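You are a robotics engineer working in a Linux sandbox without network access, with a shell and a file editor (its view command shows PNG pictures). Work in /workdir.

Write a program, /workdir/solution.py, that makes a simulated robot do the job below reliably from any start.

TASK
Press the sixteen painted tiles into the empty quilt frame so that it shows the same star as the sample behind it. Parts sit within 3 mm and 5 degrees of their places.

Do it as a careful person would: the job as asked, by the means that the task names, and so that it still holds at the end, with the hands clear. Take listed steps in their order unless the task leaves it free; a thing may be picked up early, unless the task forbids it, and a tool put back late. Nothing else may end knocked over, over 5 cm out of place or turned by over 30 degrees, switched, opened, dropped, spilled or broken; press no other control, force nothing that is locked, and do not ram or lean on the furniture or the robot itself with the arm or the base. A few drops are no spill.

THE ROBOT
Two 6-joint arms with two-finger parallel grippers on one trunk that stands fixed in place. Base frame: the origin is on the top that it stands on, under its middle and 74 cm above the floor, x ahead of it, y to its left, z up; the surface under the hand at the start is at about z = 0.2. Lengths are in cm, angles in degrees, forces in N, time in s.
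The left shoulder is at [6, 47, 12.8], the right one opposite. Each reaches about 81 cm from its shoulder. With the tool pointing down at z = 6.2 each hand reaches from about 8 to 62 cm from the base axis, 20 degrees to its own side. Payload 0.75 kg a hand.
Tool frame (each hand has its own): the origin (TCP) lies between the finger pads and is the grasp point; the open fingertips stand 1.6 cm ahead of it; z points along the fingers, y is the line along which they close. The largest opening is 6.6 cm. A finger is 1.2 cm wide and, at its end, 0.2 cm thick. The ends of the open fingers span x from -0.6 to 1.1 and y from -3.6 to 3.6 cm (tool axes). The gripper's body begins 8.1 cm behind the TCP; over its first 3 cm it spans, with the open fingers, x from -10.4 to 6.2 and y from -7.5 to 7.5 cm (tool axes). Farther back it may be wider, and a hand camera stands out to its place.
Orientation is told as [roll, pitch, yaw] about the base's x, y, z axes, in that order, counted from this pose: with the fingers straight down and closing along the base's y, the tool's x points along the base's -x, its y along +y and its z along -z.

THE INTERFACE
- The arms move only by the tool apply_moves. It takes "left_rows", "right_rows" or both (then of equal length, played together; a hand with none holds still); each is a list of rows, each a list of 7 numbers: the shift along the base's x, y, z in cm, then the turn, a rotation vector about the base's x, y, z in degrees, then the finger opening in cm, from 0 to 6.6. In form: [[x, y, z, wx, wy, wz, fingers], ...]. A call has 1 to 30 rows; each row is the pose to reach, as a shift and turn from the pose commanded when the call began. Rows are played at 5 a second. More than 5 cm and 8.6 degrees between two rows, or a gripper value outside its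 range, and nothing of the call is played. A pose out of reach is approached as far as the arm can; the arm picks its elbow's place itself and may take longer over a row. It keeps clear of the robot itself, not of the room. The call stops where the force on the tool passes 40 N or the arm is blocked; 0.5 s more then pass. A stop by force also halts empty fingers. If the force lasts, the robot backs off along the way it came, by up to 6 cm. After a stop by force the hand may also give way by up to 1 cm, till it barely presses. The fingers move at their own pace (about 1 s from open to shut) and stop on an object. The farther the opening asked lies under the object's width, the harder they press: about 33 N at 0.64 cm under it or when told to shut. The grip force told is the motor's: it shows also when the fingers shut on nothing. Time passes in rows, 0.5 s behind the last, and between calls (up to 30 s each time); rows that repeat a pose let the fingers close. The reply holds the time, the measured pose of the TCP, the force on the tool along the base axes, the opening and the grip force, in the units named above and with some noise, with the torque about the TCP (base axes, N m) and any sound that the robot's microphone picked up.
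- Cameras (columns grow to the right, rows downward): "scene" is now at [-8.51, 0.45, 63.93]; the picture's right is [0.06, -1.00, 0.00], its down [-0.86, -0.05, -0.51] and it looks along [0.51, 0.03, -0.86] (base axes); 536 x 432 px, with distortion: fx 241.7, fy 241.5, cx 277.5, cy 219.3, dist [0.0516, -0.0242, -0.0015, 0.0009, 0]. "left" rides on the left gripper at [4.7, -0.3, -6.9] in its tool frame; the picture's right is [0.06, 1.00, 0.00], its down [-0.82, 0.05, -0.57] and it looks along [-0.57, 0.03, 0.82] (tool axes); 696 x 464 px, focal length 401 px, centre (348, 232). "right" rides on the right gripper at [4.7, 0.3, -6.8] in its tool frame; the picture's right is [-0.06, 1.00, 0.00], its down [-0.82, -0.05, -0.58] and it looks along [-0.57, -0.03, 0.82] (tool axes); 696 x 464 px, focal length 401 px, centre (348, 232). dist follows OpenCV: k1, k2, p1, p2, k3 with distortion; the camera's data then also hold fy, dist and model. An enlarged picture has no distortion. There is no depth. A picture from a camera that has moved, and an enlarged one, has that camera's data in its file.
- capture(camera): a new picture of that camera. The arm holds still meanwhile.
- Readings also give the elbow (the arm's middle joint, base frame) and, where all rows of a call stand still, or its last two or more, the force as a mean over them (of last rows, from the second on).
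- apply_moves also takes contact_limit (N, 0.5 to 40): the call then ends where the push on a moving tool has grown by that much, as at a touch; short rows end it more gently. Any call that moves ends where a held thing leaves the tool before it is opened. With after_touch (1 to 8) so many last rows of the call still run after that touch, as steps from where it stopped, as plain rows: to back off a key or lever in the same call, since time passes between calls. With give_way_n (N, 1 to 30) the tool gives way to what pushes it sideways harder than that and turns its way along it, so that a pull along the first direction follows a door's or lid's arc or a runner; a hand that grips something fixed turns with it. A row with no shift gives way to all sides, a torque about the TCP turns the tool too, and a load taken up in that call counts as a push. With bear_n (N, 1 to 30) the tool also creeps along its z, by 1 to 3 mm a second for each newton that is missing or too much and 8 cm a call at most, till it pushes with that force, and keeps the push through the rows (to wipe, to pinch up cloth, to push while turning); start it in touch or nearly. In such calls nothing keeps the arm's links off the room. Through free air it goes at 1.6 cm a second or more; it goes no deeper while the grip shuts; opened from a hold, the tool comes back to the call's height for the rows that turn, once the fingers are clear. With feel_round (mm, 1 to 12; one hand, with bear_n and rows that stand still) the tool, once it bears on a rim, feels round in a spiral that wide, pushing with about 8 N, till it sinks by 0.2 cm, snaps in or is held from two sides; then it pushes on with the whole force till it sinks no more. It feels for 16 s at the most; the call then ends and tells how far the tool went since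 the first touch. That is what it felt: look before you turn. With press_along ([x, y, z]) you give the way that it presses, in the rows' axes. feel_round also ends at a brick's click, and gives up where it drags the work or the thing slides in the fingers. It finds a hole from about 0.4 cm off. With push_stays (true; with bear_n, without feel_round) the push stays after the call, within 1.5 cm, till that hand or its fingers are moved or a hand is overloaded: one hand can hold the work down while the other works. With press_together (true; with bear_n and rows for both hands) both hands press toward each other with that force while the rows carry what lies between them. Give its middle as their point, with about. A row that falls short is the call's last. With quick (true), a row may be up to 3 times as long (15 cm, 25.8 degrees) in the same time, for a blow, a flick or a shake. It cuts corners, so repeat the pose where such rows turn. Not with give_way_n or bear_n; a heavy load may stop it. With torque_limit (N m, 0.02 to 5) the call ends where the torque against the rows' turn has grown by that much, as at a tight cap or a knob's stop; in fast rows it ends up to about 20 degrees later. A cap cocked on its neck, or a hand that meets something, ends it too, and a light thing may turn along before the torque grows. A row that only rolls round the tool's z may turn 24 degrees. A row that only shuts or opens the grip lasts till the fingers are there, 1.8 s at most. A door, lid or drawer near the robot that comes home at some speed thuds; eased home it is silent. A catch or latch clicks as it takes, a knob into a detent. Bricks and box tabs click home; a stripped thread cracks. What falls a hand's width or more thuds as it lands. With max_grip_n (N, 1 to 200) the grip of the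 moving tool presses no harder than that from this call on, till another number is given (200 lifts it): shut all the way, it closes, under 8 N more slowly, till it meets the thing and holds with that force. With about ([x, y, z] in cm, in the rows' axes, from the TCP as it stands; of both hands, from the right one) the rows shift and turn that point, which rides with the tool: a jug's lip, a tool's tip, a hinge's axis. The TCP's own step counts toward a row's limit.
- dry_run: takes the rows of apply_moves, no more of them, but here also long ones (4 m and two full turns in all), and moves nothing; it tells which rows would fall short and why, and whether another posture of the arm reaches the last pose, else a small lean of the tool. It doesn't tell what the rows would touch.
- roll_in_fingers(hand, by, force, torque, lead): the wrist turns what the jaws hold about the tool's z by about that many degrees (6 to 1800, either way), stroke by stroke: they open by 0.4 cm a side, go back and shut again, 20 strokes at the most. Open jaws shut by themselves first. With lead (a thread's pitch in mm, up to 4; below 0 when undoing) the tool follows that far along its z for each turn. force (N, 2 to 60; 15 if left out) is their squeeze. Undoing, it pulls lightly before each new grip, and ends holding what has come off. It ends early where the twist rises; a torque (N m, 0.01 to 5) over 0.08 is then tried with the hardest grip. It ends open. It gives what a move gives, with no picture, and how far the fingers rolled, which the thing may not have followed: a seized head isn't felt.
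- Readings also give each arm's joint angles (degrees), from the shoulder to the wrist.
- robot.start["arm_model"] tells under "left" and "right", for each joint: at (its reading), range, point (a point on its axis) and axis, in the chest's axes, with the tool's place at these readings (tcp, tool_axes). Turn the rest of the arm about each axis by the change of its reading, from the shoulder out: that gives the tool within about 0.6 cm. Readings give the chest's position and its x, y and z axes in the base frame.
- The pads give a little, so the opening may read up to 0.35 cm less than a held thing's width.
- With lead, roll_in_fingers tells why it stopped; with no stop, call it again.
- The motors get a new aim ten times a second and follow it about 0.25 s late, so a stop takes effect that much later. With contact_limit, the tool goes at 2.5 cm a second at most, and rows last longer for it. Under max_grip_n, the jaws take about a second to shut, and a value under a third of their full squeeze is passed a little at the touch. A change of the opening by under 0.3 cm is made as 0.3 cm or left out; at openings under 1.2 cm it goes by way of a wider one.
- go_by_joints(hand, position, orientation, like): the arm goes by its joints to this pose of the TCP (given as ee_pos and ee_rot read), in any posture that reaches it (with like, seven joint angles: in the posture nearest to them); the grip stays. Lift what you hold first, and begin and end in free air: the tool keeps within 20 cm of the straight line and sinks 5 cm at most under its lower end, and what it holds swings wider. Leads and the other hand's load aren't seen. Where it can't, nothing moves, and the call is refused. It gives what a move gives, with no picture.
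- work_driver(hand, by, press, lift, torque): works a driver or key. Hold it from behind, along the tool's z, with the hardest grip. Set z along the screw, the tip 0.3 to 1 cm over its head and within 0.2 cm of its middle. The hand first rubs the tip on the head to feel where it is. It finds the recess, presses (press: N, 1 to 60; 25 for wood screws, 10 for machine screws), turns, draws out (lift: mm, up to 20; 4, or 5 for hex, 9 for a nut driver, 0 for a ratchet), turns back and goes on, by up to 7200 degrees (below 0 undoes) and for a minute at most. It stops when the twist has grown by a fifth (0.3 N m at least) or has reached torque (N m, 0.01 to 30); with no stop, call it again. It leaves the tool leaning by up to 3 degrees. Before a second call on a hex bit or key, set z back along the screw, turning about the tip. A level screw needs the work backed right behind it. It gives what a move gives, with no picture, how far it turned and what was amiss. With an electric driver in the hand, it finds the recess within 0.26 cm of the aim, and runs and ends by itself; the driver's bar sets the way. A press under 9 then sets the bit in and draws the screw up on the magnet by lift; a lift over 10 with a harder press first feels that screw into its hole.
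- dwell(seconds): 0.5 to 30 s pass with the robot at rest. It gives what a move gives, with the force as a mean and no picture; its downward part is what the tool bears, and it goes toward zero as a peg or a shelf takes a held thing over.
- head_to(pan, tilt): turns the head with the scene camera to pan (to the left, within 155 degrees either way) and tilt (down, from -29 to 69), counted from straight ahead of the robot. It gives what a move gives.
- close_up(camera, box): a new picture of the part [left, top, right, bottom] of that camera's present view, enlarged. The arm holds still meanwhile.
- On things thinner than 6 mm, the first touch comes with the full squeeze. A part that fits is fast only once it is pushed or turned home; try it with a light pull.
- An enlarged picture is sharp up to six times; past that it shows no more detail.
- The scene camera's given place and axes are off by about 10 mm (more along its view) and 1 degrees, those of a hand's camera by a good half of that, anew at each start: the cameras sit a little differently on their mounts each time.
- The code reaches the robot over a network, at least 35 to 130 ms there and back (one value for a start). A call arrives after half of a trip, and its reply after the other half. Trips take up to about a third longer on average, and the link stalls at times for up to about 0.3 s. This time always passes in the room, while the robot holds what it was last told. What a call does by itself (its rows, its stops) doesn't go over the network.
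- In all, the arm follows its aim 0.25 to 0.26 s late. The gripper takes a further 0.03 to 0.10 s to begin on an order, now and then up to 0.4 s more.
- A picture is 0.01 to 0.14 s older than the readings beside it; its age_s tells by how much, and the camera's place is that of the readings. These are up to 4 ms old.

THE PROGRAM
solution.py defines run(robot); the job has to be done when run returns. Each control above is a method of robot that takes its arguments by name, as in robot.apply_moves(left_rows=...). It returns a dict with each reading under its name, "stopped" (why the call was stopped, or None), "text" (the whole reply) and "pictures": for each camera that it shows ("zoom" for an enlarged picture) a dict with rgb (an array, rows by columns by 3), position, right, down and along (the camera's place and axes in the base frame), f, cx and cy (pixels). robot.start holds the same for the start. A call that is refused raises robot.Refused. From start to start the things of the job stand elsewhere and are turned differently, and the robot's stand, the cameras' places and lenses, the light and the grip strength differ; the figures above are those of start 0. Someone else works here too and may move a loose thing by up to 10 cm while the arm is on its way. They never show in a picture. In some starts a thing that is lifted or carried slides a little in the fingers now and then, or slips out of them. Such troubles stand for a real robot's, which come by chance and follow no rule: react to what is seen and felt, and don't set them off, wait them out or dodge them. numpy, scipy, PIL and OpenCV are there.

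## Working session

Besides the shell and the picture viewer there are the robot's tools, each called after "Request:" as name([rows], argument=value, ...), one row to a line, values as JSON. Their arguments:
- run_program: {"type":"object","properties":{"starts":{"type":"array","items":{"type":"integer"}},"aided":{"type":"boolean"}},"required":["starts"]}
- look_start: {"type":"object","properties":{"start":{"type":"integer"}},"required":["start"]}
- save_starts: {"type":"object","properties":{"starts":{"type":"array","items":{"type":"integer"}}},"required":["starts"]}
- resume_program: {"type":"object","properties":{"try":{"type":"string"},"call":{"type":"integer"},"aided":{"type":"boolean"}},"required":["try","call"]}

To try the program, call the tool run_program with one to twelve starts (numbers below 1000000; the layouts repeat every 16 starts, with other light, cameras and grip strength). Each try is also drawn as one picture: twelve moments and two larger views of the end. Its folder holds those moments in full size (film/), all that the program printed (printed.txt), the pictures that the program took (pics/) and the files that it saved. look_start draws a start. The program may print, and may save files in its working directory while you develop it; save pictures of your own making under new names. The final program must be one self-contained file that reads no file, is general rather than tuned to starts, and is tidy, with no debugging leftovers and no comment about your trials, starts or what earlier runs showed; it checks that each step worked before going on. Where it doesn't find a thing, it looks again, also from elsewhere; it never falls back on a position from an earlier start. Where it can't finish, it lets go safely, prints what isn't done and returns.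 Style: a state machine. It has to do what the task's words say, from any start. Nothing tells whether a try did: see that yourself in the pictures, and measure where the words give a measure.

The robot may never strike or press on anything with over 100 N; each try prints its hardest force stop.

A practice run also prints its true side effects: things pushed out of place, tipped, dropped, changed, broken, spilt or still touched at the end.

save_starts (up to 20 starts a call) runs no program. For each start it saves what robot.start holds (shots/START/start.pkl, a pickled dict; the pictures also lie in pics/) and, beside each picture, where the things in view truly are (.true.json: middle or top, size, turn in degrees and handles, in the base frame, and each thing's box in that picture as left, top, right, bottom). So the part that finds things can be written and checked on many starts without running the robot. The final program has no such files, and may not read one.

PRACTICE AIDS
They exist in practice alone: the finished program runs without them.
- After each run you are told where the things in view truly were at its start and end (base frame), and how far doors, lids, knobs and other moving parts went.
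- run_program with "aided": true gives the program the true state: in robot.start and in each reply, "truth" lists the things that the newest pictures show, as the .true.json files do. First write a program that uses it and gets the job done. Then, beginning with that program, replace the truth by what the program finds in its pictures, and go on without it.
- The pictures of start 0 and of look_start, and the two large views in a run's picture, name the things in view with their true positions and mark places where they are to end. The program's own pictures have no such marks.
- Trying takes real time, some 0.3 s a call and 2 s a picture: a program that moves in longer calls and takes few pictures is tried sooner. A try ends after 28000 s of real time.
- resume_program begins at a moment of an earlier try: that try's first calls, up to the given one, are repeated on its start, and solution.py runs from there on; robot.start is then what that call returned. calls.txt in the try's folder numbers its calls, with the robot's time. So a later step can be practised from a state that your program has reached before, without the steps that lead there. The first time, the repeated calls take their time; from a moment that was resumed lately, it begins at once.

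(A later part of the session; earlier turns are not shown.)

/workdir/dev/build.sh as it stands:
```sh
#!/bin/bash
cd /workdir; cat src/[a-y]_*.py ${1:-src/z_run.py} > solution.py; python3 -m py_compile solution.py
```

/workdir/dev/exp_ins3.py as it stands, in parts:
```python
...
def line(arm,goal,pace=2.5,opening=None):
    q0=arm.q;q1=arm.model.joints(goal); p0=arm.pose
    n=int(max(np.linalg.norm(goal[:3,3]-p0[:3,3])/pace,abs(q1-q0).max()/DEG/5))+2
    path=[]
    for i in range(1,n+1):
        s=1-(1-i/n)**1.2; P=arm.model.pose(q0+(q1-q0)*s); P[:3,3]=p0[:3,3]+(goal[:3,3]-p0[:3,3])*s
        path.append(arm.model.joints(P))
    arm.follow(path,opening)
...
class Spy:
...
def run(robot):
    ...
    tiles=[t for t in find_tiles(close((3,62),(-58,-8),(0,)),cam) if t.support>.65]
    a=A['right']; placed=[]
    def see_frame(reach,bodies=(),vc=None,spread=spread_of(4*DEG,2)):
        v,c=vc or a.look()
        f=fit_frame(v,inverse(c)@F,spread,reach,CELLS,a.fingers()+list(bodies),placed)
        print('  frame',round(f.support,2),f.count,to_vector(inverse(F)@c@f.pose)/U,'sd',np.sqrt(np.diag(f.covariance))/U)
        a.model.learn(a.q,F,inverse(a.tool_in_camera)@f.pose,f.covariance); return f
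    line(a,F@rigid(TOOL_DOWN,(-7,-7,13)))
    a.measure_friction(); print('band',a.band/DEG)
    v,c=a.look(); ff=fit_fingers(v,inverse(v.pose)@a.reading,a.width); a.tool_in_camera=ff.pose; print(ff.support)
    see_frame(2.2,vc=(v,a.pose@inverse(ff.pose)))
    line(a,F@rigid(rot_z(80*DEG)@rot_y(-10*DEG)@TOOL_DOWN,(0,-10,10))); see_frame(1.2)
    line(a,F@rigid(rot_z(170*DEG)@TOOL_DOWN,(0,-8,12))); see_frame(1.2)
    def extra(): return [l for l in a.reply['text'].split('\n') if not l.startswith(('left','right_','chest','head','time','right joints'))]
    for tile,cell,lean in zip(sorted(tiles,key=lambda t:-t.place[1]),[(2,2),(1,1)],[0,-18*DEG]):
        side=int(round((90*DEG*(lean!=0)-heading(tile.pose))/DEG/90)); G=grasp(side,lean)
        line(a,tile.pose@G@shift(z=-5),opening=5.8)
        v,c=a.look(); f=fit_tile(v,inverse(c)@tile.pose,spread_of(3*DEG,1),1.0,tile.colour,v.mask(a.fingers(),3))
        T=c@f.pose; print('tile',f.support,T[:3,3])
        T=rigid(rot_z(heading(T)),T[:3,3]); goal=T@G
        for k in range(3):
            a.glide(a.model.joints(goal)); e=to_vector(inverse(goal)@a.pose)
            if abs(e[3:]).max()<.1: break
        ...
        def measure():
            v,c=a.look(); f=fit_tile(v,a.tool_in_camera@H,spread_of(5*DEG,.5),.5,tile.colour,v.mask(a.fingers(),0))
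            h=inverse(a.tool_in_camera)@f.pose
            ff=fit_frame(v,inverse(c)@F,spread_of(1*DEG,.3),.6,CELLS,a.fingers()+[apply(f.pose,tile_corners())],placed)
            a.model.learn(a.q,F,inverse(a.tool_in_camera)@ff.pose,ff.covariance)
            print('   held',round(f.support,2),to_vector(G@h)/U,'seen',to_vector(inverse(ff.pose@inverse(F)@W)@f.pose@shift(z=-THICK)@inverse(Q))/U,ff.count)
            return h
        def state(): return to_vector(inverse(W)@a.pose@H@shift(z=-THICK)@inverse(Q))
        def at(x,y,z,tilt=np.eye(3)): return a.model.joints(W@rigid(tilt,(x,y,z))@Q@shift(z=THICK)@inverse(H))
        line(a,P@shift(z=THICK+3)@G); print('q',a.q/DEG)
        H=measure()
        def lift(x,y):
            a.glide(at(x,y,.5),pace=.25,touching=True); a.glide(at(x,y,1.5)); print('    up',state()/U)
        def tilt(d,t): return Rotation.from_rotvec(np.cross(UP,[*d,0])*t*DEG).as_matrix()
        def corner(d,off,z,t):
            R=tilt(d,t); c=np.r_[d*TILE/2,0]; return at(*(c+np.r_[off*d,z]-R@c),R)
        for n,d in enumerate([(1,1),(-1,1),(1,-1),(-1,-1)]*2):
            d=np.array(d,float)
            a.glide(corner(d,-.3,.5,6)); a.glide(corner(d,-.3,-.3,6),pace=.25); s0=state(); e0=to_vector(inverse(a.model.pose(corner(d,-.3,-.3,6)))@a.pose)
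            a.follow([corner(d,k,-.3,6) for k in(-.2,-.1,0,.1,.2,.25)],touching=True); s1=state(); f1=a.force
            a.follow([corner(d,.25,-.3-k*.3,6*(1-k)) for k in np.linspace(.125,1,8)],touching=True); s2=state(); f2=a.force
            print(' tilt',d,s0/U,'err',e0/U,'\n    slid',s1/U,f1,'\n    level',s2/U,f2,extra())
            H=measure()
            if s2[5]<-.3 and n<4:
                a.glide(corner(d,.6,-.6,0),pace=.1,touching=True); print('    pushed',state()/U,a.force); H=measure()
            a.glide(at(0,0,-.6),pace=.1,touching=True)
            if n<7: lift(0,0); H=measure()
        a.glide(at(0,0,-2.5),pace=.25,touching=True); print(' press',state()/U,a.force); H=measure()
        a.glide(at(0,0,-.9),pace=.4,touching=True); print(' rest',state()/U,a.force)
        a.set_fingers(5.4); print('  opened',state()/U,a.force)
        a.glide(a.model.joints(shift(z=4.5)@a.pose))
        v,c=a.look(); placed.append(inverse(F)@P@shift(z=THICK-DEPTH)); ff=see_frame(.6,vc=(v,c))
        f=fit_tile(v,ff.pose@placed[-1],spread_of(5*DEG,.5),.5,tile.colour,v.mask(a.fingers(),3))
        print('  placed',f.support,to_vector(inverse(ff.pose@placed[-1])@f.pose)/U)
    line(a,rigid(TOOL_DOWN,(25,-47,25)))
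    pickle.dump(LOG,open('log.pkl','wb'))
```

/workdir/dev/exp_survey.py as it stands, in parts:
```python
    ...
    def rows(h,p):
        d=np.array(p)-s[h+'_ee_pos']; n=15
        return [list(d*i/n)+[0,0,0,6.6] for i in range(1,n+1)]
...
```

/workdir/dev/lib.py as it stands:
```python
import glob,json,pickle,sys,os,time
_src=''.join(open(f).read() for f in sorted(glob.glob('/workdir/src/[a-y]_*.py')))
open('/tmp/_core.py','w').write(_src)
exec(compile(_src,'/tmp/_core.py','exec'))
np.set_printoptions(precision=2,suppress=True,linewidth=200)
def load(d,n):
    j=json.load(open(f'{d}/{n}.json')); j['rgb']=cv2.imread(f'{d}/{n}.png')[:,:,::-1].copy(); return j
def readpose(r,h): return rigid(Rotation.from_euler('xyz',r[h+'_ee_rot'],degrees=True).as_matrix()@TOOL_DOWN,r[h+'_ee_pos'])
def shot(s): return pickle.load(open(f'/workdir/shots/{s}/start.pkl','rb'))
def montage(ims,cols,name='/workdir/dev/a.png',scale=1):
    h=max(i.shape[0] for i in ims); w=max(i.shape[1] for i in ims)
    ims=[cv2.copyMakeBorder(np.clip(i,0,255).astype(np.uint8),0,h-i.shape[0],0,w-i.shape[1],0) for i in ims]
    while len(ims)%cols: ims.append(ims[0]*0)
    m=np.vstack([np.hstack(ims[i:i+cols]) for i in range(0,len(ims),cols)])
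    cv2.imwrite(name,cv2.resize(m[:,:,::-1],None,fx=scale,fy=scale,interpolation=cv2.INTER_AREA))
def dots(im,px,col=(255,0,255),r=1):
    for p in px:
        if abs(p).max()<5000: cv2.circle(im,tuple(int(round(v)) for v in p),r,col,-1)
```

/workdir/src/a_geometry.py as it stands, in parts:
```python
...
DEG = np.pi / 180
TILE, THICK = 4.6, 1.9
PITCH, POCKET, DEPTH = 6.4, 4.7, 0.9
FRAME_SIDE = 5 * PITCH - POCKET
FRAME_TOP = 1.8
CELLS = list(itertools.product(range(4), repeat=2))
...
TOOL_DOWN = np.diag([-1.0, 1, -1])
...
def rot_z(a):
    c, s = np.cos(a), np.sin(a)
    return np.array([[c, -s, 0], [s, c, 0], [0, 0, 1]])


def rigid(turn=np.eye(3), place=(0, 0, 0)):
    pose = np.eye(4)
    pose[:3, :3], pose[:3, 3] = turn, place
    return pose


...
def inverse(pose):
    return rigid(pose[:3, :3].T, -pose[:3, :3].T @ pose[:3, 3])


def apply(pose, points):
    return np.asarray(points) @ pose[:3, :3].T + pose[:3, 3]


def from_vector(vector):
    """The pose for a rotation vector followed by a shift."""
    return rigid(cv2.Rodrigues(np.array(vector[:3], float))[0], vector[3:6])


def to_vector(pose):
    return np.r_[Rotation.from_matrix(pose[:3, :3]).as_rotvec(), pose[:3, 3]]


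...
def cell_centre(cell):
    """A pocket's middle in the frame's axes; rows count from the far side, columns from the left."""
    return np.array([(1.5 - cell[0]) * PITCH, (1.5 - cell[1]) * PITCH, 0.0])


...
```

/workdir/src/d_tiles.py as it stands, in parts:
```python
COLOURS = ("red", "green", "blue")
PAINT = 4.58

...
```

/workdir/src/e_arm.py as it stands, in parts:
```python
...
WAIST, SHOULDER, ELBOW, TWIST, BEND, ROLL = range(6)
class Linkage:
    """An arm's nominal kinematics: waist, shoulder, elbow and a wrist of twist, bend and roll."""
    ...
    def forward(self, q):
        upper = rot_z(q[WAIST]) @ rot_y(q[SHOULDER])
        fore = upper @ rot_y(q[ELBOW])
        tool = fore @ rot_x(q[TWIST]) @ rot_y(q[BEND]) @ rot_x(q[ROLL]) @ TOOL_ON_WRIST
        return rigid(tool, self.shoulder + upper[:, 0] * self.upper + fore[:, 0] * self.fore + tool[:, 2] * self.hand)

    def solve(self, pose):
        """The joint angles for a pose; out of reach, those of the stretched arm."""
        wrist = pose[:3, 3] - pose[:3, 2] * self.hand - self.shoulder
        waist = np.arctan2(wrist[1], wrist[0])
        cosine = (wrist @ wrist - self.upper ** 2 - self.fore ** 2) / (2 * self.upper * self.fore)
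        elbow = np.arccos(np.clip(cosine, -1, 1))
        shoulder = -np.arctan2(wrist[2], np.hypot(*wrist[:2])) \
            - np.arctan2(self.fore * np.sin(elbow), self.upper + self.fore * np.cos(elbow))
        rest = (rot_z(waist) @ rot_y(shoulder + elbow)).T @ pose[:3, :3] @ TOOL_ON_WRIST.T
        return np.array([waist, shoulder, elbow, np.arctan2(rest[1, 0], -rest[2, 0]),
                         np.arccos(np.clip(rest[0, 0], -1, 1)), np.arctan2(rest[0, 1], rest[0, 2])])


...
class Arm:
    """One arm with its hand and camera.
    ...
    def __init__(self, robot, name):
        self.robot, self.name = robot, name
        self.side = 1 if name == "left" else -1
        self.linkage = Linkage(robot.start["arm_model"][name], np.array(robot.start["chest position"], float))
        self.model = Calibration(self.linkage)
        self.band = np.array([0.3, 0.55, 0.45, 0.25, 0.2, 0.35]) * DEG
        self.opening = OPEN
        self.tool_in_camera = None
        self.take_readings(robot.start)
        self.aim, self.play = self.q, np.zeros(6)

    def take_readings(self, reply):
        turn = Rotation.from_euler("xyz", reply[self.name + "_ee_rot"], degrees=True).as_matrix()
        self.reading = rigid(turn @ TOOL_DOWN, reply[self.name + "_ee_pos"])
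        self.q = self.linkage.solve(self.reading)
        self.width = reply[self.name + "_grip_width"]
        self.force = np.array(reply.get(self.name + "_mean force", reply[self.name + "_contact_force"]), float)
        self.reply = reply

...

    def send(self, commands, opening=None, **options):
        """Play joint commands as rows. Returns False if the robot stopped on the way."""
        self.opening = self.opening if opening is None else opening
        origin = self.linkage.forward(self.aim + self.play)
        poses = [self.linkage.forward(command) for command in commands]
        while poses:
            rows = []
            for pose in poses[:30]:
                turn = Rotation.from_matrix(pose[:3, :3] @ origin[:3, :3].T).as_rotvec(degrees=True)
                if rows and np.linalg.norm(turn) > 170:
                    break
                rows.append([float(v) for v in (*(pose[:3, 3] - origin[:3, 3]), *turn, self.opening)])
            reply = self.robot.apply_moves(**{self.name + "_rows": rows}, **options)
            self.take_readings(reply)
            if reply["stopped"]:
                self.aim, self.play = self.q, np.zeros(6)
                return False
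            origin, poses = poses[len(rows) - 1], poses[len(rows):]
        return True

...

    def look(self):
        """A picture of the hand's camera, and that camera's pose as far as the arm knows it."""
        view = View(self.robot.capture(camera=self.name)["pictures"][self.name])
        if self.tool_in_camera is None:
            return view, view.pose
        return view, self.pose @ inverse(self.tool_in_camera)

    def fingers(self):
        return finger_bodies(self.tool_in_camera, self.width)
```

```bash
cd /workdir && cat > dev/exp_fric.py <<'E'

import pickle
def run(robot):
    rng=np.random.default_rng(1); out={}
    for name in ('right',):
        a=Arm(robot,name); L=a.linkage; log=[]
        cmd=a.q.copy()
        def go(path,tag):
            nonlocal cmd
            o=L.forward(cmd); rows=[]
            for q in path:
                p=L.forward(q); rows.append([*map(float,p[:3,3]-o[:3,3]),*map(float,Rotation.from_matrix(p[:3,:3]@o[:3,:3].T).as_rotvec(degrees=True)),6.6])
            r=robot.apply_moves(**{name+'_rows':rows}); a.take_readings(r); cmd=path[-1].copy()
            log.append(dict(tag=tag,path=np.array(path),rows=rows,q=a.q,r={k:v for k,v in r.items() if k!='pictures'}))
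        def to(q,n,tag,rep=1): go([cmd+(q-cmd)*(i+1)/n for i in range(n)]+[q]*rep,tag)
        for P in [(30,-5,10),(25,-25,10),(42,-8,10)]:
            mid=L.solve(rigid(TOOL_DOWN,P)); to(mid,15,'travel')
            for j in range(6):
                for k in [*np.arange(1,7)*.25,*(1.5-np.arange(1,11)*.25)]:
                    q=cmd.copy(); q[j]=mid[j]+k*DEG; to(q,1,f'step{j}')
                go([cmd]*5,'rest')
            for k in range(50):
                amp=rng.choice([.7,1.2,2.5]); to(mid+rng.uniform(-1,1,6)*amp*DEG,int(rng.integers(2,9)),'rand')
                if k%3==0: go([cmd]*5,'rest')
        out[name]=log
    pickle.dump((out,{k:v for k,v in robot.start.items() if k!='pictures'}),open('log.pkl','wb'))
E
dev/build.sh dev/exp_fric.py
```

```text
(no output)
```

Request:
run_program(starts=[0])

```text
start 0: the program ran to its end; ended at 672 s after 510 calls; force stops 0; side effects: none; picture: runs/010_start0/film.png
truly, at the start (base frame, cm): green and cream tile middle [15.5, 12.4, 1.0], turned -68.0 degrees; green and cream tile middle [25.3, -36.3, 1.0], turned -96.0 degrees; green and cream tile middle [41.4, 32.9, 1.0], turned 66.0 degrees; green and cream tile middle [32.0, 31.7, 1.0], turned -90.0 degrees; red and cream tile middle [22.6, -25.7, 1.0], turned -41.0 degrees; red and cream tile middle [41.3, -18.5, 1.0], turned -17.0 degrees; red and cream tile middle [20.1, 27.7, 1.0], turned -114.0 degrees; red and cream tile middle [28.8, 19.3, 1.0], turned -170.0 degrees; red and cream tile middle [35.7, 43.4, 1.0], turned -62.0 degrees; red and cream tile middle [46.3, 23.5, 1.0], turned 143.0 degrees; red and cream tile middle [42.4, -33.7, 1.0], turned 178.0 degrees; red and cream tile middle [32.7, -18.9, 1.0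], turned 164.0 degrees; blue and yellow tile middle [33.9, -28.9, 1.0], turned 84.0 degrees; blue and yellow tile middle [28.2, 39.7, 1.0], turned -81.0 degrees; blue and yellow tile middle [49.7, -23.0, 1.0], turned -56.0 degrees; blue and yellow tile middle [20.5, -15.8, 1.0], turned 50.0 degrees
truly, at the end (base frame, cm): green and cream tile middle [15.5, 12.4, 1.0], turned -68.0 degrees; green and cream tile middle [25.3, -36.3, 1.0], turned -96.0 degrees; green and cream tile middle [41.4, 32.9, 1.0], turned 66.0 degrees; green and cream tile middle [32.0, 31.7, 1.0], turned -90.0 degrees; red and cream tile middle [22.6, -25.7, 1.0], turned -41.0 degrees; red and cream tile middle [41.3, -18.5, 1.0], turned -17.0 degrees; red and cream tile middle [20.1, 27.7, 1.0], turned -114.0 degrees; red and cream tile middle [28.8, 19.3, 1.0], turned -170.0 degrees; red and cream tile middle [35.7, 43.4, 1.0], turned -62.0 degrees; red and cream tile middle [46.3, 23.5, 1.0], turned 143.0 degrees; red and cream tile middle [42.4, -33.7, 1.0], turned 178.0 degrees; red and cream tile middle [32.7, -18.9, 1.0], turned 164.0 degrees; blue and yellow tile middle [33.9, -28.9, 1.0], turned 84.0 degrees; blue and yellow tile middle [28.2, 39.7, 1.0], turned -81.0 degrees; blue and yellow tile middle [49.7, -23.0, 1.0], turned -56.0 degrees; blue and yellow tile middle [20.5, -15.8, 1.0], turned 50.0 degrees
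```

```bash
cd /workdir && python3 -c "import matplotlib; print(matplotlib.__version__)"; cat > dev/fr1.py <<'E'
exec(open('/workdir/dev/lib.py').read())
out,st=pickle.load(open('runs/010_start0/log.pkl','rb')); log=out['right']
prev=None
blocks=[i for i,e in enumerate(log) if e['tag']=='travel']
for b in blocks[:3]:
    print('posture',log[b]['q']/DEG,'lag',(log[b]['path'][-1]-log[b]['q'])/DEG)
    for j in range(6):
        es=[(log[i],log[i-1]) for i in range(b,b+104) if log[i]['tag']==f'step{j}']
        print(j,'lag',np.array([(e['path'][-1]-e['q'])[j]/DEG for e,p in es]),'others',np.abs(np.array([np.delete(e['q']-p['q'],j) for e,p in es])).max()/DEG//.01/100)
print('creep',np.abs(np.array([(log[i]['q']-log[i-1]['q'])/DEG for i in range(len(log)) if log[i]['tag']=='rest'])).mean(0))
print(log[5]['r']['text'])
E
python3 dev/fr1.py
```

```text
posture [ 60.02 -51.08  64.45   0.01  77.21  59.82] lag [ 0.24 -0.21 -0.27 -0.01 -0.09  0.45]
0 lag [ 0.35  0.26  0.52  0.26  0.21  0.3   0.05 -0.21 -0.4  -0.43 -0.36 -0.4  -0.47 -0.39 -0.37 -0.34] others 0.36
1 lag [ 0.45  0.71  0.93  1.23  1.47  1.26  1.    0.82  0.57  0.3   0.08 -0.2  -0.22 -0.49 -0.33 -0.34] others 0.42
2 lag [-0.88 -0.75 -0.93 -0.86 -1.01 -1.04 -1.22 -1.16 -1.41 -1.23 -1.37 -1.09 -1.14 -1.04 -0.91 -1.11] others 0.43
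3 lag [ 0.22  0.34  0.44  0.69  0.34  0.39  0.14 -0.11  0.29  0.09  0.1  -0.11  0.26  0.01  0.17 -0.08] others 0.46
4 lag [ 0.19  0.42  0.31  0.63  0.2   0.43  0.16 -0.19 -0.04  0.39  0.13 -0.25  0.24 -0.04  0.04 -0.09] others 0.2
5 lag [ 0.17  0.19  0.49  0.5   0.33  0.19 -0.03 -0.32 -0.62 -0.77 -0.4  -0.65 -0.9  -0.56 -0.69 -0.71] others 0.6
posture [ 49.56 -86.73 111.84   0.12  64.46  49.61] lag [-0.36  0.84  0.44 -0.12 -0.84 -0.41]
0 lag [-0.07  0.23  0.42  0.48  0.34  0.25  0.04 -0.23 -0.29 -0.34 -0.23 -0.42 -0.37 -0.47 -0.41 -0.38] others 0.32
1 lag [1.55 1.8  1.51 1.68 1.92 1.71 1.42 1.15 0.91 1.24 0.99 1.17 1.08 0.82 1.09 1.01] others 0.37
2 lag [ 0.09  0.29  0.14  0.01 -0.02  0.12 -0.11 -0.31 -0.47 -0.63 -0.72 -0.52 -0.78 -0.62 -0.36 -0.45] others 0.52
3 lag [ 0.12  0.13  0.4  -0.06  0.21  0.22 -0.1  -0.35 -0.3  -0.25 -0.11 -0.36 -0.3  -0.25 -0.27 -0.12] others 0.43
4 lag [-0.6  -0.49 -0.43 -0.32 -0.32 -0.56 -0.83 -1.04 -1.29 -0.78 -0.91 -0.79 -0.75 -0.67 -0.64 -0.89] others 0.08
5 lag [ 0.4   0.42  0.67  0.49  0.22  0.47  0.21 -0.04 -0.19 -0.12 -0.37 -0.49 -0.38 -0.55 -0.3  -0.54] others 0.34
posture [ 47.56 -41.97  48.01   0.06  83.75  47.76] lag [-0.27  1.29 -2.06 -0.06  0.98 -0.46]
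0 lag [-0.    0.28  0.43  0.39  0.34  0.46  0.2  -0.08 -0.33 -0.4  -0.45 -0.42 -0.42 -0.4  -0.42 -0.35] others 0.51
1 lag [ 1.01  1.22  1.42  1.19  1.32  1.47  1.22  1.03  0.74  0.43  0.16 -0.06 -0.29 -0.51 -0.72 -0.56] others 0.52
2 lag [-1.1  -0.91 -0.98 -0.94 -0.85 -1.28 -1.42 -1.65 -1.36 -1.48 -1.63 -1.27 -1.38 -1.43 -1.02 -1.15] others 0.49
3 lag [ 0.17  0.07  0.09 -0.01  0.24  0.15 -0.1  -0.08 -0.33 -0.01 -0.19 -0.44 -0.19 -0.44 -0.11 -0.36] others 0.51
4 lag [1.   1.03 1.04 0.7  0.58 0.81 0.56 0.42 0.36 0.21 0.68 0.4  0.63 0.95 0.65 0.77] others 0.23
5 lag [ 0.26  0.21  0.36  0.61  0.05  0.24 -0.01 -0.26 -0.43 -0.58 -0.01 -0.3  -0.19 -0.29 -0.54  0.03] others 0.42
creep [0.02 0.04 0.06 0.03 0.05 0.04]
time: 8.7
left_ee_pos: [40.02, 31.77, 23.46]
left_ee_rot: [0.5, 1.0, -0.2]
left_contact_force: [-2.7, 0.4, -0.5]
left_wrist_torque: [-0.04, -0.06, 0.04]
left_grip_width: 6.6
left_grasp_force: 0.1
left_joint angles: [24.1, 3.3, 0.0, 84.7, 0.0, 93.1, 23.8]
left_elbow: [12.99, 43.91, 42.42]
right_ee_pos: [29.21, -4.79, 9.61]
right_ee_rot: [-0.5, 0.0, 1.0]
right_contact_force: [6.5, 8.5, -0.9]
right_wrist_torque: [-0.03, 0.07, 0.09]
right_grip_width: 6.6
right_grasp_force: 0.1
right_joint angles: [61.3, 27.6, 0.0, 76.0, -0.2, 76.8, 60.3]
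right_elbow: [15.21, -30.22, 36.61]
right joints allow a turn about the tool's z of: [110.0, -230.0]
chest position: [0.01, 0.0, 12.79]
chest axes: [[1.0, 0.0, 0.0], [0.0, 1.0, 0.0], [0.0, 0.0, 1.0]]
head pan, tilt: [3.5, 59.4]Traceback (most recent call last):
  File "<string>", line 1, in <module>
    import matplotlib; print(matplotlib.__version__)
    ^^^^^^^^^^^^^^^^^
ModuleNotFoundError: No module named 'matplotlib'
```

```bash
cd /workdir && cat > dev/fr2.py <<'E'
exec(open('/workdir/dev/lib.py').read())
out,st=pickle.load(open('runs/010_start0/log.pkl','rb')); log=out['right']
L=Linkage(st['arm_model']['right'],np.array(st['chest position']))
def jac(q):
    T=L.forward(q); J=[]
    for j in range(6):
        T2=L.forward(q+np.eye(6)[j]*1e-5); J.append(np.r_[(T2[:3,3]-T[:3,3])/100,Rotation.from_matrix(T2[:3,:3]@T[:3,:3].T).as_rotvec()]/1e-5)
    return np.array(J)
def tau(e): return -jac(e['q'])@np.r_[e['r']['right_contact_force'],e['r']['right_wrist_torque']]
if __name__=='__main__':
  for tag in ('step1','step3','step4'):
    print(tag)
    for i in range(1,104):
        e=log[i]
        if e['tag']==tag: print('dq',(e['q']-log[i-1]['q'])/DEG,'tau',tau(e),'t',round(e['r']['time']-log[i-1]['r']['time'],2))
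E
python3 dev/fr2.py
```

```text
step1
dq [ 0.   -0.    0.04 -0.04 -0.18  0.01] tau [-0.12  0.76  3.16 -0.07  2.07 -0.06] t 1.0
dq [-0.02 -0.01  0.3  -0.04 -0.42 -0.01] tau [-0.21  1.22  3.09 -0.12  1.76 -0.04] t 0.9
dq [-0.02  0.03  0.04  0.13  0.11 -0.06] tau [-0.39  0.12  0.07 -0.01  0.08  0.12] t 1.0
dq [-0.03 -0.05  0.1  -0.06  0.26 -0.01] tau [-0.01 -0.3  -2.82 -0.1  -2.03 -0.05] t 1.0
dq [ 0.01  0.01  0.   -0.04 -0.15  0.02] tau [-0.64  0.45 -0.65 -0.29 -0.84 -0.02] t 1.0
dq [ 0.01  0.46 -0.07 -0.03  0.06  0.02] tau [ 0.19  0.08 -1.36 -0.   -1.08 -0.05] t 1.0
dq [ 0.01  0.01 -0.03 -0.01  0.24  0.01] tau [-0.46 -0.22 -2.19 -0.27 -1.57 -0.04] t 0.9
dq [-0.02 -0.07  0.13  0.01 -0.29  0.08] tau [-0.13 -0.05  0.41  0.05  0.23  0.13] t 1.0
dq [0. 0. 0. 0. 0. 0.] tau [-0.25 -0.36 -0.25 -0.11 -0.   -0.02] t 1.0
dq [ 0.01  0.02 -0.05 -0.05  0.12  0.02] tau [-0.49 -0.3   2.   -0.29  1.63 -0.06] t 1.0
dq [-0.01 -0.03  0.01 -0.    0.02 -0.01] tau [ 0.19 -0.63  1.3  -0.02  1.4  -0.08] t 0.9
dq [ 0.01  0.02 -0.12 -0.05  0.18  0.03] tau [ 0.03 -1.48  0.06 -0.09  0.84 -0.08] t 1.0
dq [-0.04 -0.22 -0.06  0.15  0.03 -0.07] tau [-0.93 -1.57  0.09 -0.38  0.84 -0.11] t 1.0
dq [ 0.01  0.02 -0.11 -0.01  0.31  0.01] tau [-0.26 -2.29 -1.43 -0.05  0.06 -0.07] t 1.0
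dq [-0.03 -0.41  0.02 -0.15 -0.16 -0.09] tau [-0.02 -2.53 -0.98 -0.06  0.51 -0.01] t 0.9
dq [ 0.01 -0.24  0.09  0.01 -0.07  0.  ] tau [-0.29 -2.82 -1.25 -0.09  0.44 -0.07] t 1.0
step3
dq [-0.01 -0.05  0.02  0.28 -0.05 -0.07] tau [-0.43 -1.75 -2.58 -0.14 -1.22 -0.04] t 1.0
dq [ 0.03  0.   -0.04  0.14  0.    0.1 ] tau [-0.35 -1.63 -1.37 -0.09 -0.42 -0.09] t 1.0
dq [ 0.   -0.04  0.07  0.15 -0.29  0.07] tau [-0.29 -0.34  0.69  0.06  0.64  0.17] t 1.0
dq [ 0.   -0.   -0.01 -0.    0.02  0.  ] tau [-0.36 -0.73 -0.95 -0.01 -0.39  0.1 ] t 0.9
dq [-0.05 -0.02  0.02  0.59 -0.01  0.03] tau [-0.34 -0.46 -0.09 -0.1   0.16 -0.1 ] t 1.0
dq [-0.01  0.04 -0.12  0.2  -0.27 -0.05] tau [-0.3   0.54  2.37 -0.11  1.55 -0.04] t 1.0
dq [-0.01 -0.02  0.03  0.   -0.01 -0.01] tau [-0.09 -0.14  1.29 -0.1   1.11 -0.06] t 1.0
dq [-0.01  0.01 -0.02  0.    0.01 -0.01] tau [-0.16 -0.09  1.35 -0.1   1.13 -0.08] t 0.9
dq [ 0.01 -0.01  0.   -0.65  0.11  0.04] tau [ 0.27 -0.25  0.65  0.01  0.73 -0.  ] t 1.0
dq [ 0.01 -0.01 -0.01 -0.05  0.1   0.02] tau [-0.43 -0.33 -0.41 -0.26 -0.08 -0.02] t 1.0
dq [-0.01 -0.01  0.01 -0.26 -0.15 -0.06] tau [-0.24 -0.2   1.55 -0.12  1.22  0.05] t 1.0
dq [ 0.01 -0.09  0.13 -0.04 -0.18  0.01] tau [-0.14  0.61  2.72 -0.14  1.79 -0.01] t 1.0
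dq [-0.01  0.05 -0.06 -0.62  0.46  0.02] tau [ 0.34 -0.53  0.05  0.09  0.21  0.01] t 0.9
dq [ 0.   -0.01 -0.03  0.    0.03 -0.  ] tau [-0.31 -0.86 -0.28 -0.14  0.12  0.03] t 1.0
dq [ 0.02 -0.04  0.01 -0.41 -0.08  0.  ] tau [-0.23 -0.73 -0.35 -0.16  0.03 -0.03] t 1.0
dq [-0.    0.02 -0.06  0.    0.03 -0.  ] tau [-0.02 -0.67 -0.17 -0.1   0.15 -0.06] t 1.0
step4
dq [-0.02 -0.02 -0.02 -0.2   0.38  0.03] tau [-0.09 -0.64 -1.05 -0.14 -0.44 -0.04] t 1.0
dq [-0.01  0.01 -0.03  0.    0.02 -0.01] tau [ 0.05 -0.02  0.95 -0.05  0.75 -0.  ] t 1.0
dq [ 0.02  0.06 -0.07 -0.2   0.36 -0.04] tau [ 0.   -0.43 -0.11 -0.07  0.19  0.02] t 1.0
dq [ 0.04 -0.04  0.06 -0.09 -0.07  0.06] tau [ 0.44 -0.5  -0.21  0.09  0.16  0.01] t 0.9
dq [-0.03 -0.   -0.05  0.1   0.68 -0.05] tau [-0.28 -0.88 -1.05 -0.1  -0.33 -0.02] t 1.0
dq [-0.01  0.01 -0.03  0.    0.02 -0.01] tau [-0.23  0.01  1.   -0.03  0.79 -0.03] t 1.0
dq [ 0.   -0.   -0.01  0.    0.02 -0.  ] tau [-0.03 -0.83 -1.09 -0.01 -0.38 -0.02] t 1.0
dq [ 0.02 -0.02  0.01 -0.05  0.1   0.03] tau [-0.   -1.33 -2.62  0.05 -1.36  0.03] t 1.0
dq [-0.05 -0.01  0.06  0.2  -0.39  0.01] tau [-0.17 -1.52 -2.28 -0.06 -1.15 -0.04] t 0.9
dq [-0.01  0.01 -0.04 -0.05 -0.69  0.  ] tau [-0.44  0.29  2.22 -0.2   1.56  0.03] t 1.0
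dq [ 0.   -0.   -0.01  0.    0.02 -0.  ] tau [ 0.18 -0.51 -0.49 -0.   -0.09 -0.  ] t 1.0
dq [ 0.02  0.03 -0.07 -0.05  0.13  0.04] tau [-0.05 -1.42 -2.38 -0.12 -1.13  0.01] t 1.0
dq [-0.   -0.07  0.08 -0.05 -0.74  0.  ] tau [-0.28 -0.17  0.46 -0.11  0.35  0.05] t 0.9
dq [ 0.01  0.01 -0.04 -0.    0.03  0.01] tau [-0.24 -1.38 -2.65 -0.18 -1.36  0.02] t 1.0
dq [-0.01  0.01 -0.02  0.2  -0.33 -0.06] tau [-0.23 -0.35  0.15 -0.02  0.2  -0.02] t 1.0
dq [ 0.01 -0.03  0.02 -0.04 -0.12  0.02] tau [ 0.   -1.44 -2.17  0.03 -0.98 -0.04] t 1.0
```

```bash
cd /workdir && cat > dev/fr3.py <<'E'
__name__='x'
exec(open('/workdir/dev/fr2.py').read())
for i in list(range(0,19))+list(range(84,104)):
    e=log[i]; r=e['r']; C=L.forward(e['path'][-1]); M=readpose(r,'right')
    print(e['tag'],np.array(r['right_joint angles']),'err',(M[:3,3]-C[:3,3]),Rotation.from_matrix(M[:3,:3]@C[:3,:3].T).as_rotvec(degrees=True),'F',np.array(r['right_contact_force']),np.array(r['right_wrist_torque']))
print([k for k in log[17]['r']])
E
python3 dev/fr3.py
```

```text
travel [60.  27.7  0.  75.7  0.  77.2 59.8] err [ 0.09 -0.25 -0.32] [-0.5  0.3  0.2] F [ 8.8 13.7 -0.1] [-0.08  0.1   0.08]
step0 [60.2 27.7  0.  75.7  0.  77.2 60. ] err [ 0.16 -0.29 -0.3 ] [-0.5   0.3  -0.15] F [ 6.9  9.9 -1.7] [-0.03  0.07  0.1 ]
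step0 [60.5 27.7  0.  75.7  0.  77.2 60.3] err [ 0.12 -0.29 -0.32] [-0.5  0.2 -0.4] F [6.  9.3 0. ] [-0.04  0.1   0.1 ]
step0 [60.5 27.6  0.  76.   0.1 76.8 60.3] err [ 0.26 -0.35 -0.39] [-0.3   0.3  -0.65] F [ 7.2 11.  -1.4] [-0.06 -0.04 -0.03]
step0 [61.  27.6  0.  76.  -0.2 76.8 60.3] err [ 0.19 -0.29 -0.4 ] [-0.5  -0.01 -0.3 ] F [ 5.3  9.3 -0.3] [-0.05  0.08 -0.04]
step0 [61.3 27.6  0.  76.  -0.2 76.8 60.3] err [ 0.13 -0.3  -0.39] [-0.5  -0.01 -0.25] F [ 6.5  8.5 -0.9] [-0.03  0.07  0.09]
step0 [61.4 27.5  0.  76.2 -0.1 76.8 60.3] err [ 0.18 -0.34 -0.38] [-0.4  -0.01 -0.4 ] F [ 3.4  5.7 -3. ] [ 0.11 -0.05  0.01]
step0 [61.4 27.5  0.  76.2 -0.1 76.9 60.3] err [-0.03 -0.25 -0.37] [-0.5   0.09 -0.15] F [ 3.5  6.1 -3.3] [ 0.14 -0.02 -0.13]
step0 [61.4 27.4  0.  76.2 -0.1 77.  60.3] err [-0.23 -0.18 -0.35] [-0.5   0.09  0.1 ] F [ 2.7  4.2 -2.8] [ 0.13 -0.03  0.  ]
step0 [61.4 27.4  0.  76.2  0.  76.7 60.3] err [-0.38 -0.   -0.35] [-0.2   0.1   0.25] F [ 6.1 12.8  0.5] [-0.14  0.02  0.03]
step0 [61.2 27.4  0.  76.2  0.  76.8 60.3] err [-0.41 -0.05 -0.34] [-0.3  0.1  0.3] F [ 1.2  5.2 -2.9] [ 0.08 -0.05 -0.02]
step0 [60.8 27.4  0.  76.2  0.  76.8 60.3] err [-0.37 -0.08 -0.32] [-0.3   0.1   0.25] F [ 3.   8.1 -1. ] [ 0.11 -0.04 -0.05]
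step0 [60.6 27.4  0.  76.2  0.  76.8 60.3] err [-0.41 -0.08 -0.31] [-0.3  0.1  0.3] F [ 4.3  8.1 -1.7] [ 0.07 -0.03 -0.01]
step0 [60.5 27.4  0.  76.2  0.  76.9 60.3] err [-0.47 -0.04 -0.3 ] [-0.4   0.2   0.35] F [ 1.9  5.4 -1.2] [ 0.08 -0.05 -0.06]
step0 [60.2 27.4  0.  76.2  0.  77.  60.3] err [-0.44 -0.12 -0.28] [-0.4  0.2  0.3] F [ 2.4  5.6 -0.6] [ 0.11 -0.07 -0.04]
step0 [59.9 27.4  0.  76.2  0.  77.  60.2] err [-0.42 -0.11 -0.28] [-0.4   0.2   0.35] F [ 0.6  3.6 -1.9] [ 0.04 -0.05 -0.14]
step0 [59.6 27.3  0.  76.2  0.  77.  60.2] err [-0.4  -0.12 -0.27] [-0.4   0.21  0.4 ] F [ 0.8  2.  -2.5] [ 0.07 -0.06 -0.04]
rest [59.6 27.3  0.  76.1  0.  77.  60.2] err [-0.39 -0.13 -0.26] [-0.4   0.21  0.3 ] F [ 0.9  3.4 -2.4] [ 0.08 -0.06 -0.07]
step1 [59.6 27.3  0.  76.2  0.  76.8 60.2] err [-0.35 -0.09 -0.07] [-0.08 -0.02  0.3 ] F [5.2 9.6 1.1] [-0.1   0.04 -0.06]
step4 [59.3 26.   0.  75.2 -1.  76.3 60.3] err [-0.26 -0.32 -0.02] [-0.41  0.15  0.01] F [-2.8 -4.5 -3. ] [ 0.05 -0.12 -0.04]
rest [59.3 26.   0.  75.1 -1.  76.3 60.3] err [-0.25 -0.31  0.  ] [-0.41  0.15  0.01] F [-3.3 -3.  -2.6] [ 0.07 -0.09 -0.04]
step5 [59.3 26.   0.  75.1 -1.  76.2 60.3] err [-0.24 -0.28  0.  ] [-0.32  0.14  0.27] F [-0.4  0.1  0.5] [-0.09  0.08  0.  ]
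step5 [59.3 26.   0.  75.1 -1.  76.1 60.5] err [-0.22 -0.25  0.01] [-0.24  0.03  0.32] F [ 1.7  1.8 -0.1] [-0.05  0.09  0.09]
step5 [59.3 26.   0.  75.1 -1.  76.  60.5] err [-0.18 -0.21  0.  ] [-0.15  0.01  0.57] F [-0.2  0.7  0.9] [-0.13  0.11  0.11]
step5 [59.3 26.   0.  75.2 -1.  75.7 60.7] err [-0.14 -0.11  0.02] [ 0.14 -0.2   0.63] F [4.1 6.2 1.1] [-0.11  0.07  0.09]
step5 [59.3 26.   0.  75.2 -1.3 75.7 61.1] err [-0.05 -0.18  0.02] [ 0.02 -0.41  0.48] F [3.3 4.2 1.2] [0.03 0.02 0.11]
step5 [59.3 26.   0.  75.2 -1.3 75.8 61.5] err [-0.07 -0.21  0.01] [-0.09 -0.31  0.33] F [4.3 4.4 1.7] [-0.1   0.06  0.12]
step5 [59.3 26.   0.  75.2 -1.3 75.7 61.6] err [-0.06 -0.19  0.01] [ 0.02 -0.31  0.08] F [4.2 5.9 1.2] [-0.12  0.09  0.11]
step5 [59.3 26.   0.  75.2 -1.2 76.2 61.5] err [-0.19 -0.33  0.  ] [-0.46  0.02 -0.19] F [-4.1 -6.5 -1.9] [ 0.05 -0.16 -0.08]
step5 [59.3 26.   0.  75.2 -1.2 76.  61.5] err [-0.14 -0.25  0.01] [-0.25 -0.18 -0.43] F [0.5 1.7 1.3] [-0.11  0.08 -0.14]
step5 [59.4 26.   0.  75.2 -1.2 76.  61.5] err [-0.14 -0.25  0.01] [-0.24 -0.17 -0.58] F [0.7 2.4 1.1] [-0.11  0.06 -0.1 ]
step5 [59.4 26.   0.  75.2 -1.2 75.8 60.9] err [-0.12 -0.2   0.01] [-0.03 -0.27 -0.22] F [2.7 4.2 0.6] [-0.15  0.08 -0.14]
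step5 [59.4 26.   0.  75.2 -1.2 75.8 60.8] err [-0.12 -0.2   0.01] [-0.02 -0.26 -0.47] F [3.1 5.  1.4] [-0.09  0.07 -0.13]
step5 [59.4 26.   0.  75.2 -1.2 75.8 60.8] err [-0.12 -0.2   0.  ] [-0.01 -0.25 -0.72] F [2.4 4.7 0.8] [-0.13  0.04 -0.11]
step5 [59.4 26.   0.  75.3 -1.2 75.6 60.3] err [-0.1  -0.15 -0.01] [ 0.1  -0.34 -0.37] F [3.2 5.3 0.5] [-0.13  0.05 -0.15]
step5 [59.4 26.   0.  75.3 -1.2 75.8 60.1] err [-0.16 -0.21  0.01] [-0.09 -0.13 -0.53] F [-1.1 -1.4  0.2] [ 0.04 -0.12 -0.1 ]
step5 [59.4 26.   0.  75.4 -1.2 75.5 59.9] err [-0.13 -0.17 -0.05] [ 0.12 -0.22 -0.57] F [2.8 4.8 0.3] [-0.03 -0.02 -0.13]
rest [59.4 25.9  0.  75.4 -1.2 75.5 59.9] err [-0.14 -0.18 -0.05] [ 0.12 -0.22 -0.57] F [2.  4.2 0.6] [ 0.02  0.01 -0.14]
rand [61.1 25.9  0.  77.1 -0.8 76.4 60.9] err [ 0.27 -0.2   0.31] [ 0.45 -0.63 -0.09] F [4.6 5.6 3. ] [-0.15  0.02  0.15]
['stopped', 'text', 'time', 'left_ee_pos', 'left_ee_rot', 'left_contact_force', 'left_mean force', 'left_wrist_torque', 'left_grip_width', 'left_grasp_force', 'left_joint angles', 'left_elbow', 'right_ee_pos', 'right_ee_rot', 'right_contact_force', 'right_mean force', 'right_wrist_torque', 'right_grip_width', 'right_grasp_force', 'right_joint angles', 'right_elbow', "right joints allow a turn about the tool's z of", 'chest position', 'chest axes', 'head pan, tilt']
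```

```bash
cd /workdir && cat > dev/fr4.py <<'E'
__name__='x'
exec(open('/workdir/dev/fr2.py').read())
blocks=[i for i,e in enumerate(log) if e['tag']=='travel']+[len(log)]
for b,c in zip(blocks,blocks[1:]):
    idx=[i for i in range(b,c) if log[i]['tag']=='rand']
    dq=np.array([(log[i]['q']-log[i-1]['q'])/DEG for i in idx]); lag=np.array([(log[i]['path'][-1]-log[i]['q'])/DEG for i in idx])
    n=np.array([len(log[i]['path'])-1 for i in idx]); dc=np.array([(log[i]['path'][-1]-log[i-1]['path'][-1])/DEG for i in idx])
    R=np.full_like(lag,np.nan); off=np.zeros(6)
    for j in range(6):
        m=abs(dq[:,j])>.3
        A=np.c_[np.ones(m.sum()),np.sign(dq[m,j]),(dc[m,j]/n[m])]
        x=np.linalg.lstsq(A,lag[m,j],rcond=None)[0]; R[m,j]=lag[m,j]-A@x; off[j]=x[0]
        print(j,m.sum(),'off,band,speed',x,'sd',R[m,j].std().round(2))
    q=log[b]['q']; print('cart off',to_vector(L.forward(q+off*DEG)@inverse(L.forward(q)))[:3]/DEG,L.forward(q+off*DEG)[:3,3]-L.forward(q)[:3,3])
    import numpy.ma as ma
    print(ma.corrcoef(ma.masked_invalid(R).T).filled(0)[[1,2]])
E
python3 dev/fr4.py
```

```text
0 32 off,band,speed [-0.1   0.36 -0.08] sd 0.08
1 18 off,band,speed [0.47 0.67 0.11] sd 0.14
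2 28 off,band,speed [-0.91  0.19  0.31] sd 0.15
3 40 off,band,speed [0.22 0.09 0.15] sd 0.11
4 34 off,band,speed [0.4  0.08 0.15] sd 0.17
5 33 off,band,speed [-0.12  0.29  0.05] sd 0.19
cart off [ 0.14  0.17 -0.02] [0.14 0.22 0.06]
[[ 0.02  1.   -0.25  0.13  0.38  0.2 ]
 [ 0.06 -0.25  1.   -0.14 -0.4   0.19]]
0 35 off,band,speed [-0.08  0.32  0.12] sd 0.13
1 30 off,band,speed [1.37 0.29 0.25] sd 0.13
2 26 off,band,speed [-0.18  0.42  0.13] sd 0.11
3 38 off,band,speed [-0.1   0.12  0.05] sd 0.14
4 37 off,band,speed [-0.62  0.06  0.05] sd 0.14
5 30 off,band,speed [0.04 0.16 0.23] sd 0.22
cart off [-0.48  0.3  -0.08] [ 0.23  0.15 -0.61]
[[ 0.15  1.   -0.71  0.25  0.29  0.19]
 [-0.02 -0.71  1.   -0.21 -0.43  0.01]]
0 28 off,band,speed [ 0.01  0.35 -0.07] sd 0.08
1 10 off,band,speed [ 0.26  0.83 -0.14] sd 0.08
2 29 off,band,speed [-1.19  0.21  0.5 ] sd 0.2
3 32 off,band,speed [-0.14  0.14  0.06] sd 0.12
4 36 off,band,speed [0.75 0.02 0.34] sd 0.14
5 27 off,band,speed [0.05 0.29 0.04] sd 0.12
cart off [ 0.04 -0.23 -0.03] [0.17 0.12 0.38]
[[-0.02  1.   -0.52  0.57  0.2  -0.09]
 [ 0.19 -0.52  1.    0.04 -0.67 -0.29]]
```

```bash
cd /workdir && python3 - <<'E'
s=open('src/e_arm.py').read()
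s=s.replace('''    def solve(self, pose):''','''    def load(self, q):
        """The shoulder's load, as a share of that with the arm held out level."""
        return (2 * self.upper * np.cos(q[SHOULDER]) + self.fore * np.cos(q[SHOULDER] + q[ELBOW])) \\
            / (2 * self.upper + self.fore)

    def solve(self, pose):''')
s=s.replace("self.band = np.array([0.3, 0.55, 0.45, 0.25, 0.2, 0.35]) * DEG","self.friction = np.array([0.33, 0.9, 0.4, 0.12, 0.1, 0.3]) * DEG")
a=s.index('    def send(self'); b=s.index('    def look(self')
s=s[:a]+'''    def band(self, q):
        return self.friction * np.r_[1, max(self.linkage.load(q), 0.25), 1, 1, 1, 1]

    def send(self, commands, opening=None, **options):
        """Play joint commands as rows. Returns False if the robot stopped on the way."""
        self.opening = self.opening if opening is None else opening
        before = self.aim + self.play
        origin, poses = self.linkage.forward(before), []
        for command in commands:
            count = 1 + int(self.linkage.rows_between(before, command, 4.0, 7 * DEG))
            poses += [self.linkage.forward(q) for q in np.linspace(before, command, count + 1)[1:]]
            before = command
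        while poses:
            rows = []
            for pose in poses[:30]:
                turn = Rotation.from_matrix(pose[:3, :3] @ origin[:3, :3].T).as_rotvec(degrees=True)
                rows.append([float(v) for v in (*(pose[:3, 3] - origin[:3, 3]), *turn, self.opening)])
                if np.linalg.norm(turn) > 165:
                    break
            reply = self.robot.apply_moves(**{self.name + "_rows": rows}, **options)
            self.take_readings(reply)
            if reply["stopped"]:
                self.aim, self.play = self.q, np.zeros(6)
                return False
            origin, poses = poses[len(rows) - 1], poses[len(rows):]
        return True

    def follow(self, path, opening=None, touching=False, **options):
        """Take the joints through a list of angles, each joint led by its friction band.

        When touching, the aim stays beyond where the hand has got to, so that it keeps pushing."""
        commands, play, before = [], self.play, self.aim
        for q in path:
            lead = np.where(np.abs(q - before) > 1e-5, np.sign(q - before) * self.band(q), play)
            if not commands and np.abs(lead - play).max() > 0.3 * DEG:
                commands.append(before + play + 0.85 * (lead - play))
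            commands.append(q + lead)
            before, play = q, lead
        start = self.q
        if not self.send(commands + commands[-1:], opening, **options):
            return False
        if touching:
            self.aim, self.play = path[-1], play
        else:
            slid = np.abs(self.q - start) > 0.4 * DEG
            rest = np.clip(commands[-1] - self.q, -self.band(self.q), self.band(self.q))
            self.aim, self.play = self.q, np.where(slid, (rest + 2 * play) / 3, rest)
        return True

    def glide(self, goal, pace=0.8, opening=None, **options):
        """A short move to joint angles, easing in at about pace cm a row."""
        count = 1 + int(self.linkage.rows_between(self.aim, goal, pace, 3 * DEG))
        shares = 1 - (1 - np.arange(1, count + 1) / count) ** 1.5
        return self.follow([self.aim + (goal - self.aim) * share for share in shares], opening, **options)

    def set_fingers(self, opening, rows=1):
        return self.send([self.aim + self.play] * rows, opening)

    def measure_friction(self):
        """Find each joint's band from the motion that is lost on turning back."""
        swing = np.array([1.2 * self.side, -1.8, 1.5, 1.2, 1.2, 1.5]) * DEG
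        middle, lags = self.aim + self.play, []
        for sign in (1, -1, 1, -1, 1, -1):
            command, goal = self.aim + self.play, middle + sign * swing
            if not self.send([command + (goal - command) * share for share in (0.4, 0.7, 0.9, 1, 1)]):
                return
            self.aim, self.play = self.q, goal - self.q
            lags.append(self.play * np.sign(sign * swing))
        self.friction *= np.clip(np.mean(lags, axis=0), 0.06 * DEG, 1.3 * DEG) / self.band(self.q)
        self.play = -np.sign(swing) * self.band(self.q)

'''+s[b:]
s=s.replace('''    def load(self, q):''','''    def rows_between(self, start, goal, length, angle):
        """How many steps of at most this length and angle lie between two postures."""
        step = to_vector(inverse(self.forward(start)) @ self.forward(goal))
        return max(np.linalg.norm(step[3:]) / length, np.linalg.norm(step[:3]) / angle)

    def load(self, q):''')
open('src/e_arm.py','w').write(s)
import re
g=open('src/a_geometry.py').read().replace('6.4, 4.7, 0.9','6.4, 4.7, 0.7').replace('FRAME_TOP = 1.8','FRAME_TOP = 1.6'); open('src/a_geometry.py','w').write(g)
g=open('src/d_tiles.py').read().replace('PAINT = 4.58','PAINT = 4.5'); open('src/d_tiles.py','w').write(g)

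s=open('dev/exp_ins3.py').read().replace("print('band',a.band/DEG)","print('band',a.friction/DEG)").replace('GD=0.7','GD=0.8')
s=s.replace("[(2,2),(1,1)],[0,-18*DEG]","[(2,2),(1,2)],[0,-18*DEG]")
a=s.index("        for n,d in enumerate("); b=s.index("        a.glide(at(0,0,-2.5)")
s=s[:a]+'''        def short(): s=state(); return f'{s[:3]/DEG} {s[3:]}'
        for n,d in enumerate([(-1,-1),(-1,1),(1,-1),(1,1),(-1,-1),(-1,-1),(-1,1),(-1,-1)] if lean==0 else [(-1,-1),(1,-1),(-1,1)]*2):
            d=np.array(d,float); t=6.5; dip=TILE*np.sin(t*DEG)
            a.glide(corner(d,-.3,.5,t)); a.glide(corner(d,-.3,-dip,t),pace=.25,touching=True); print(' d',d,'dip',short())
            push=np.array([.25,.25]); z=-dip
            for k in range(4):
                a.glide(corner(d,push,z,t),pace=.15,touching=True)
                low=apply(from_vector(state()),np.r_[d*TILE/2,0]); gap=TILE/2-low[:2]*d
                print('    slid',short(),'gap',gap,'low',low[2].round(2))
                if gap.max()<.06: break
                push=push+np.where(gap>.06,gap+.15,0)
            a.follow([corner(d,push,z-k*.8,t*(1-k)) for k in np.linspace(.125,1,8)],touching=True); s2=state()
            print('    level',short(),a.force,extra())
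            a.glide(at(0,0,-.7),pace=.15,touching=True); print('    eased',short())
            if n<(7 if lean==0 else 5): lift(0,0); H=measure()
'''+s[b:]
s=s.replace("at(0,0,-.9),pace=.4","at(0,0,-.7),pace=.4")
s=s.replace("    line(a,rigid(TOOL_DOWN,(25,-47,25)))",'''    views=[]
    for yaw,h in [(0,5),(60,8),(90,4),(150,7),(200,4),(90,12),(-30,6),(-80,4)]:
        line(a,F@rigid(rot_z(yaw*DEG)@TOOL_DOWN,cell_centre((2,2))+(0,-1,h)),opening=6.6)
        v,c=a.look(); views.append((v.rgb.astype(np.uint8),v.focal,v.centre,c,a.q,a.fingers()))
    pickle.dump((views,F,placed,a.tool_in_camera),open('views.pkl','wb'))
    line(a,rigid(TOOL_DOWN,(25,-47,25)))''')
open('dev/exp_ins4.py','w').write(s)
E
dev/build.sh dev/exp_ins4.py
```

```text
(no output)
```

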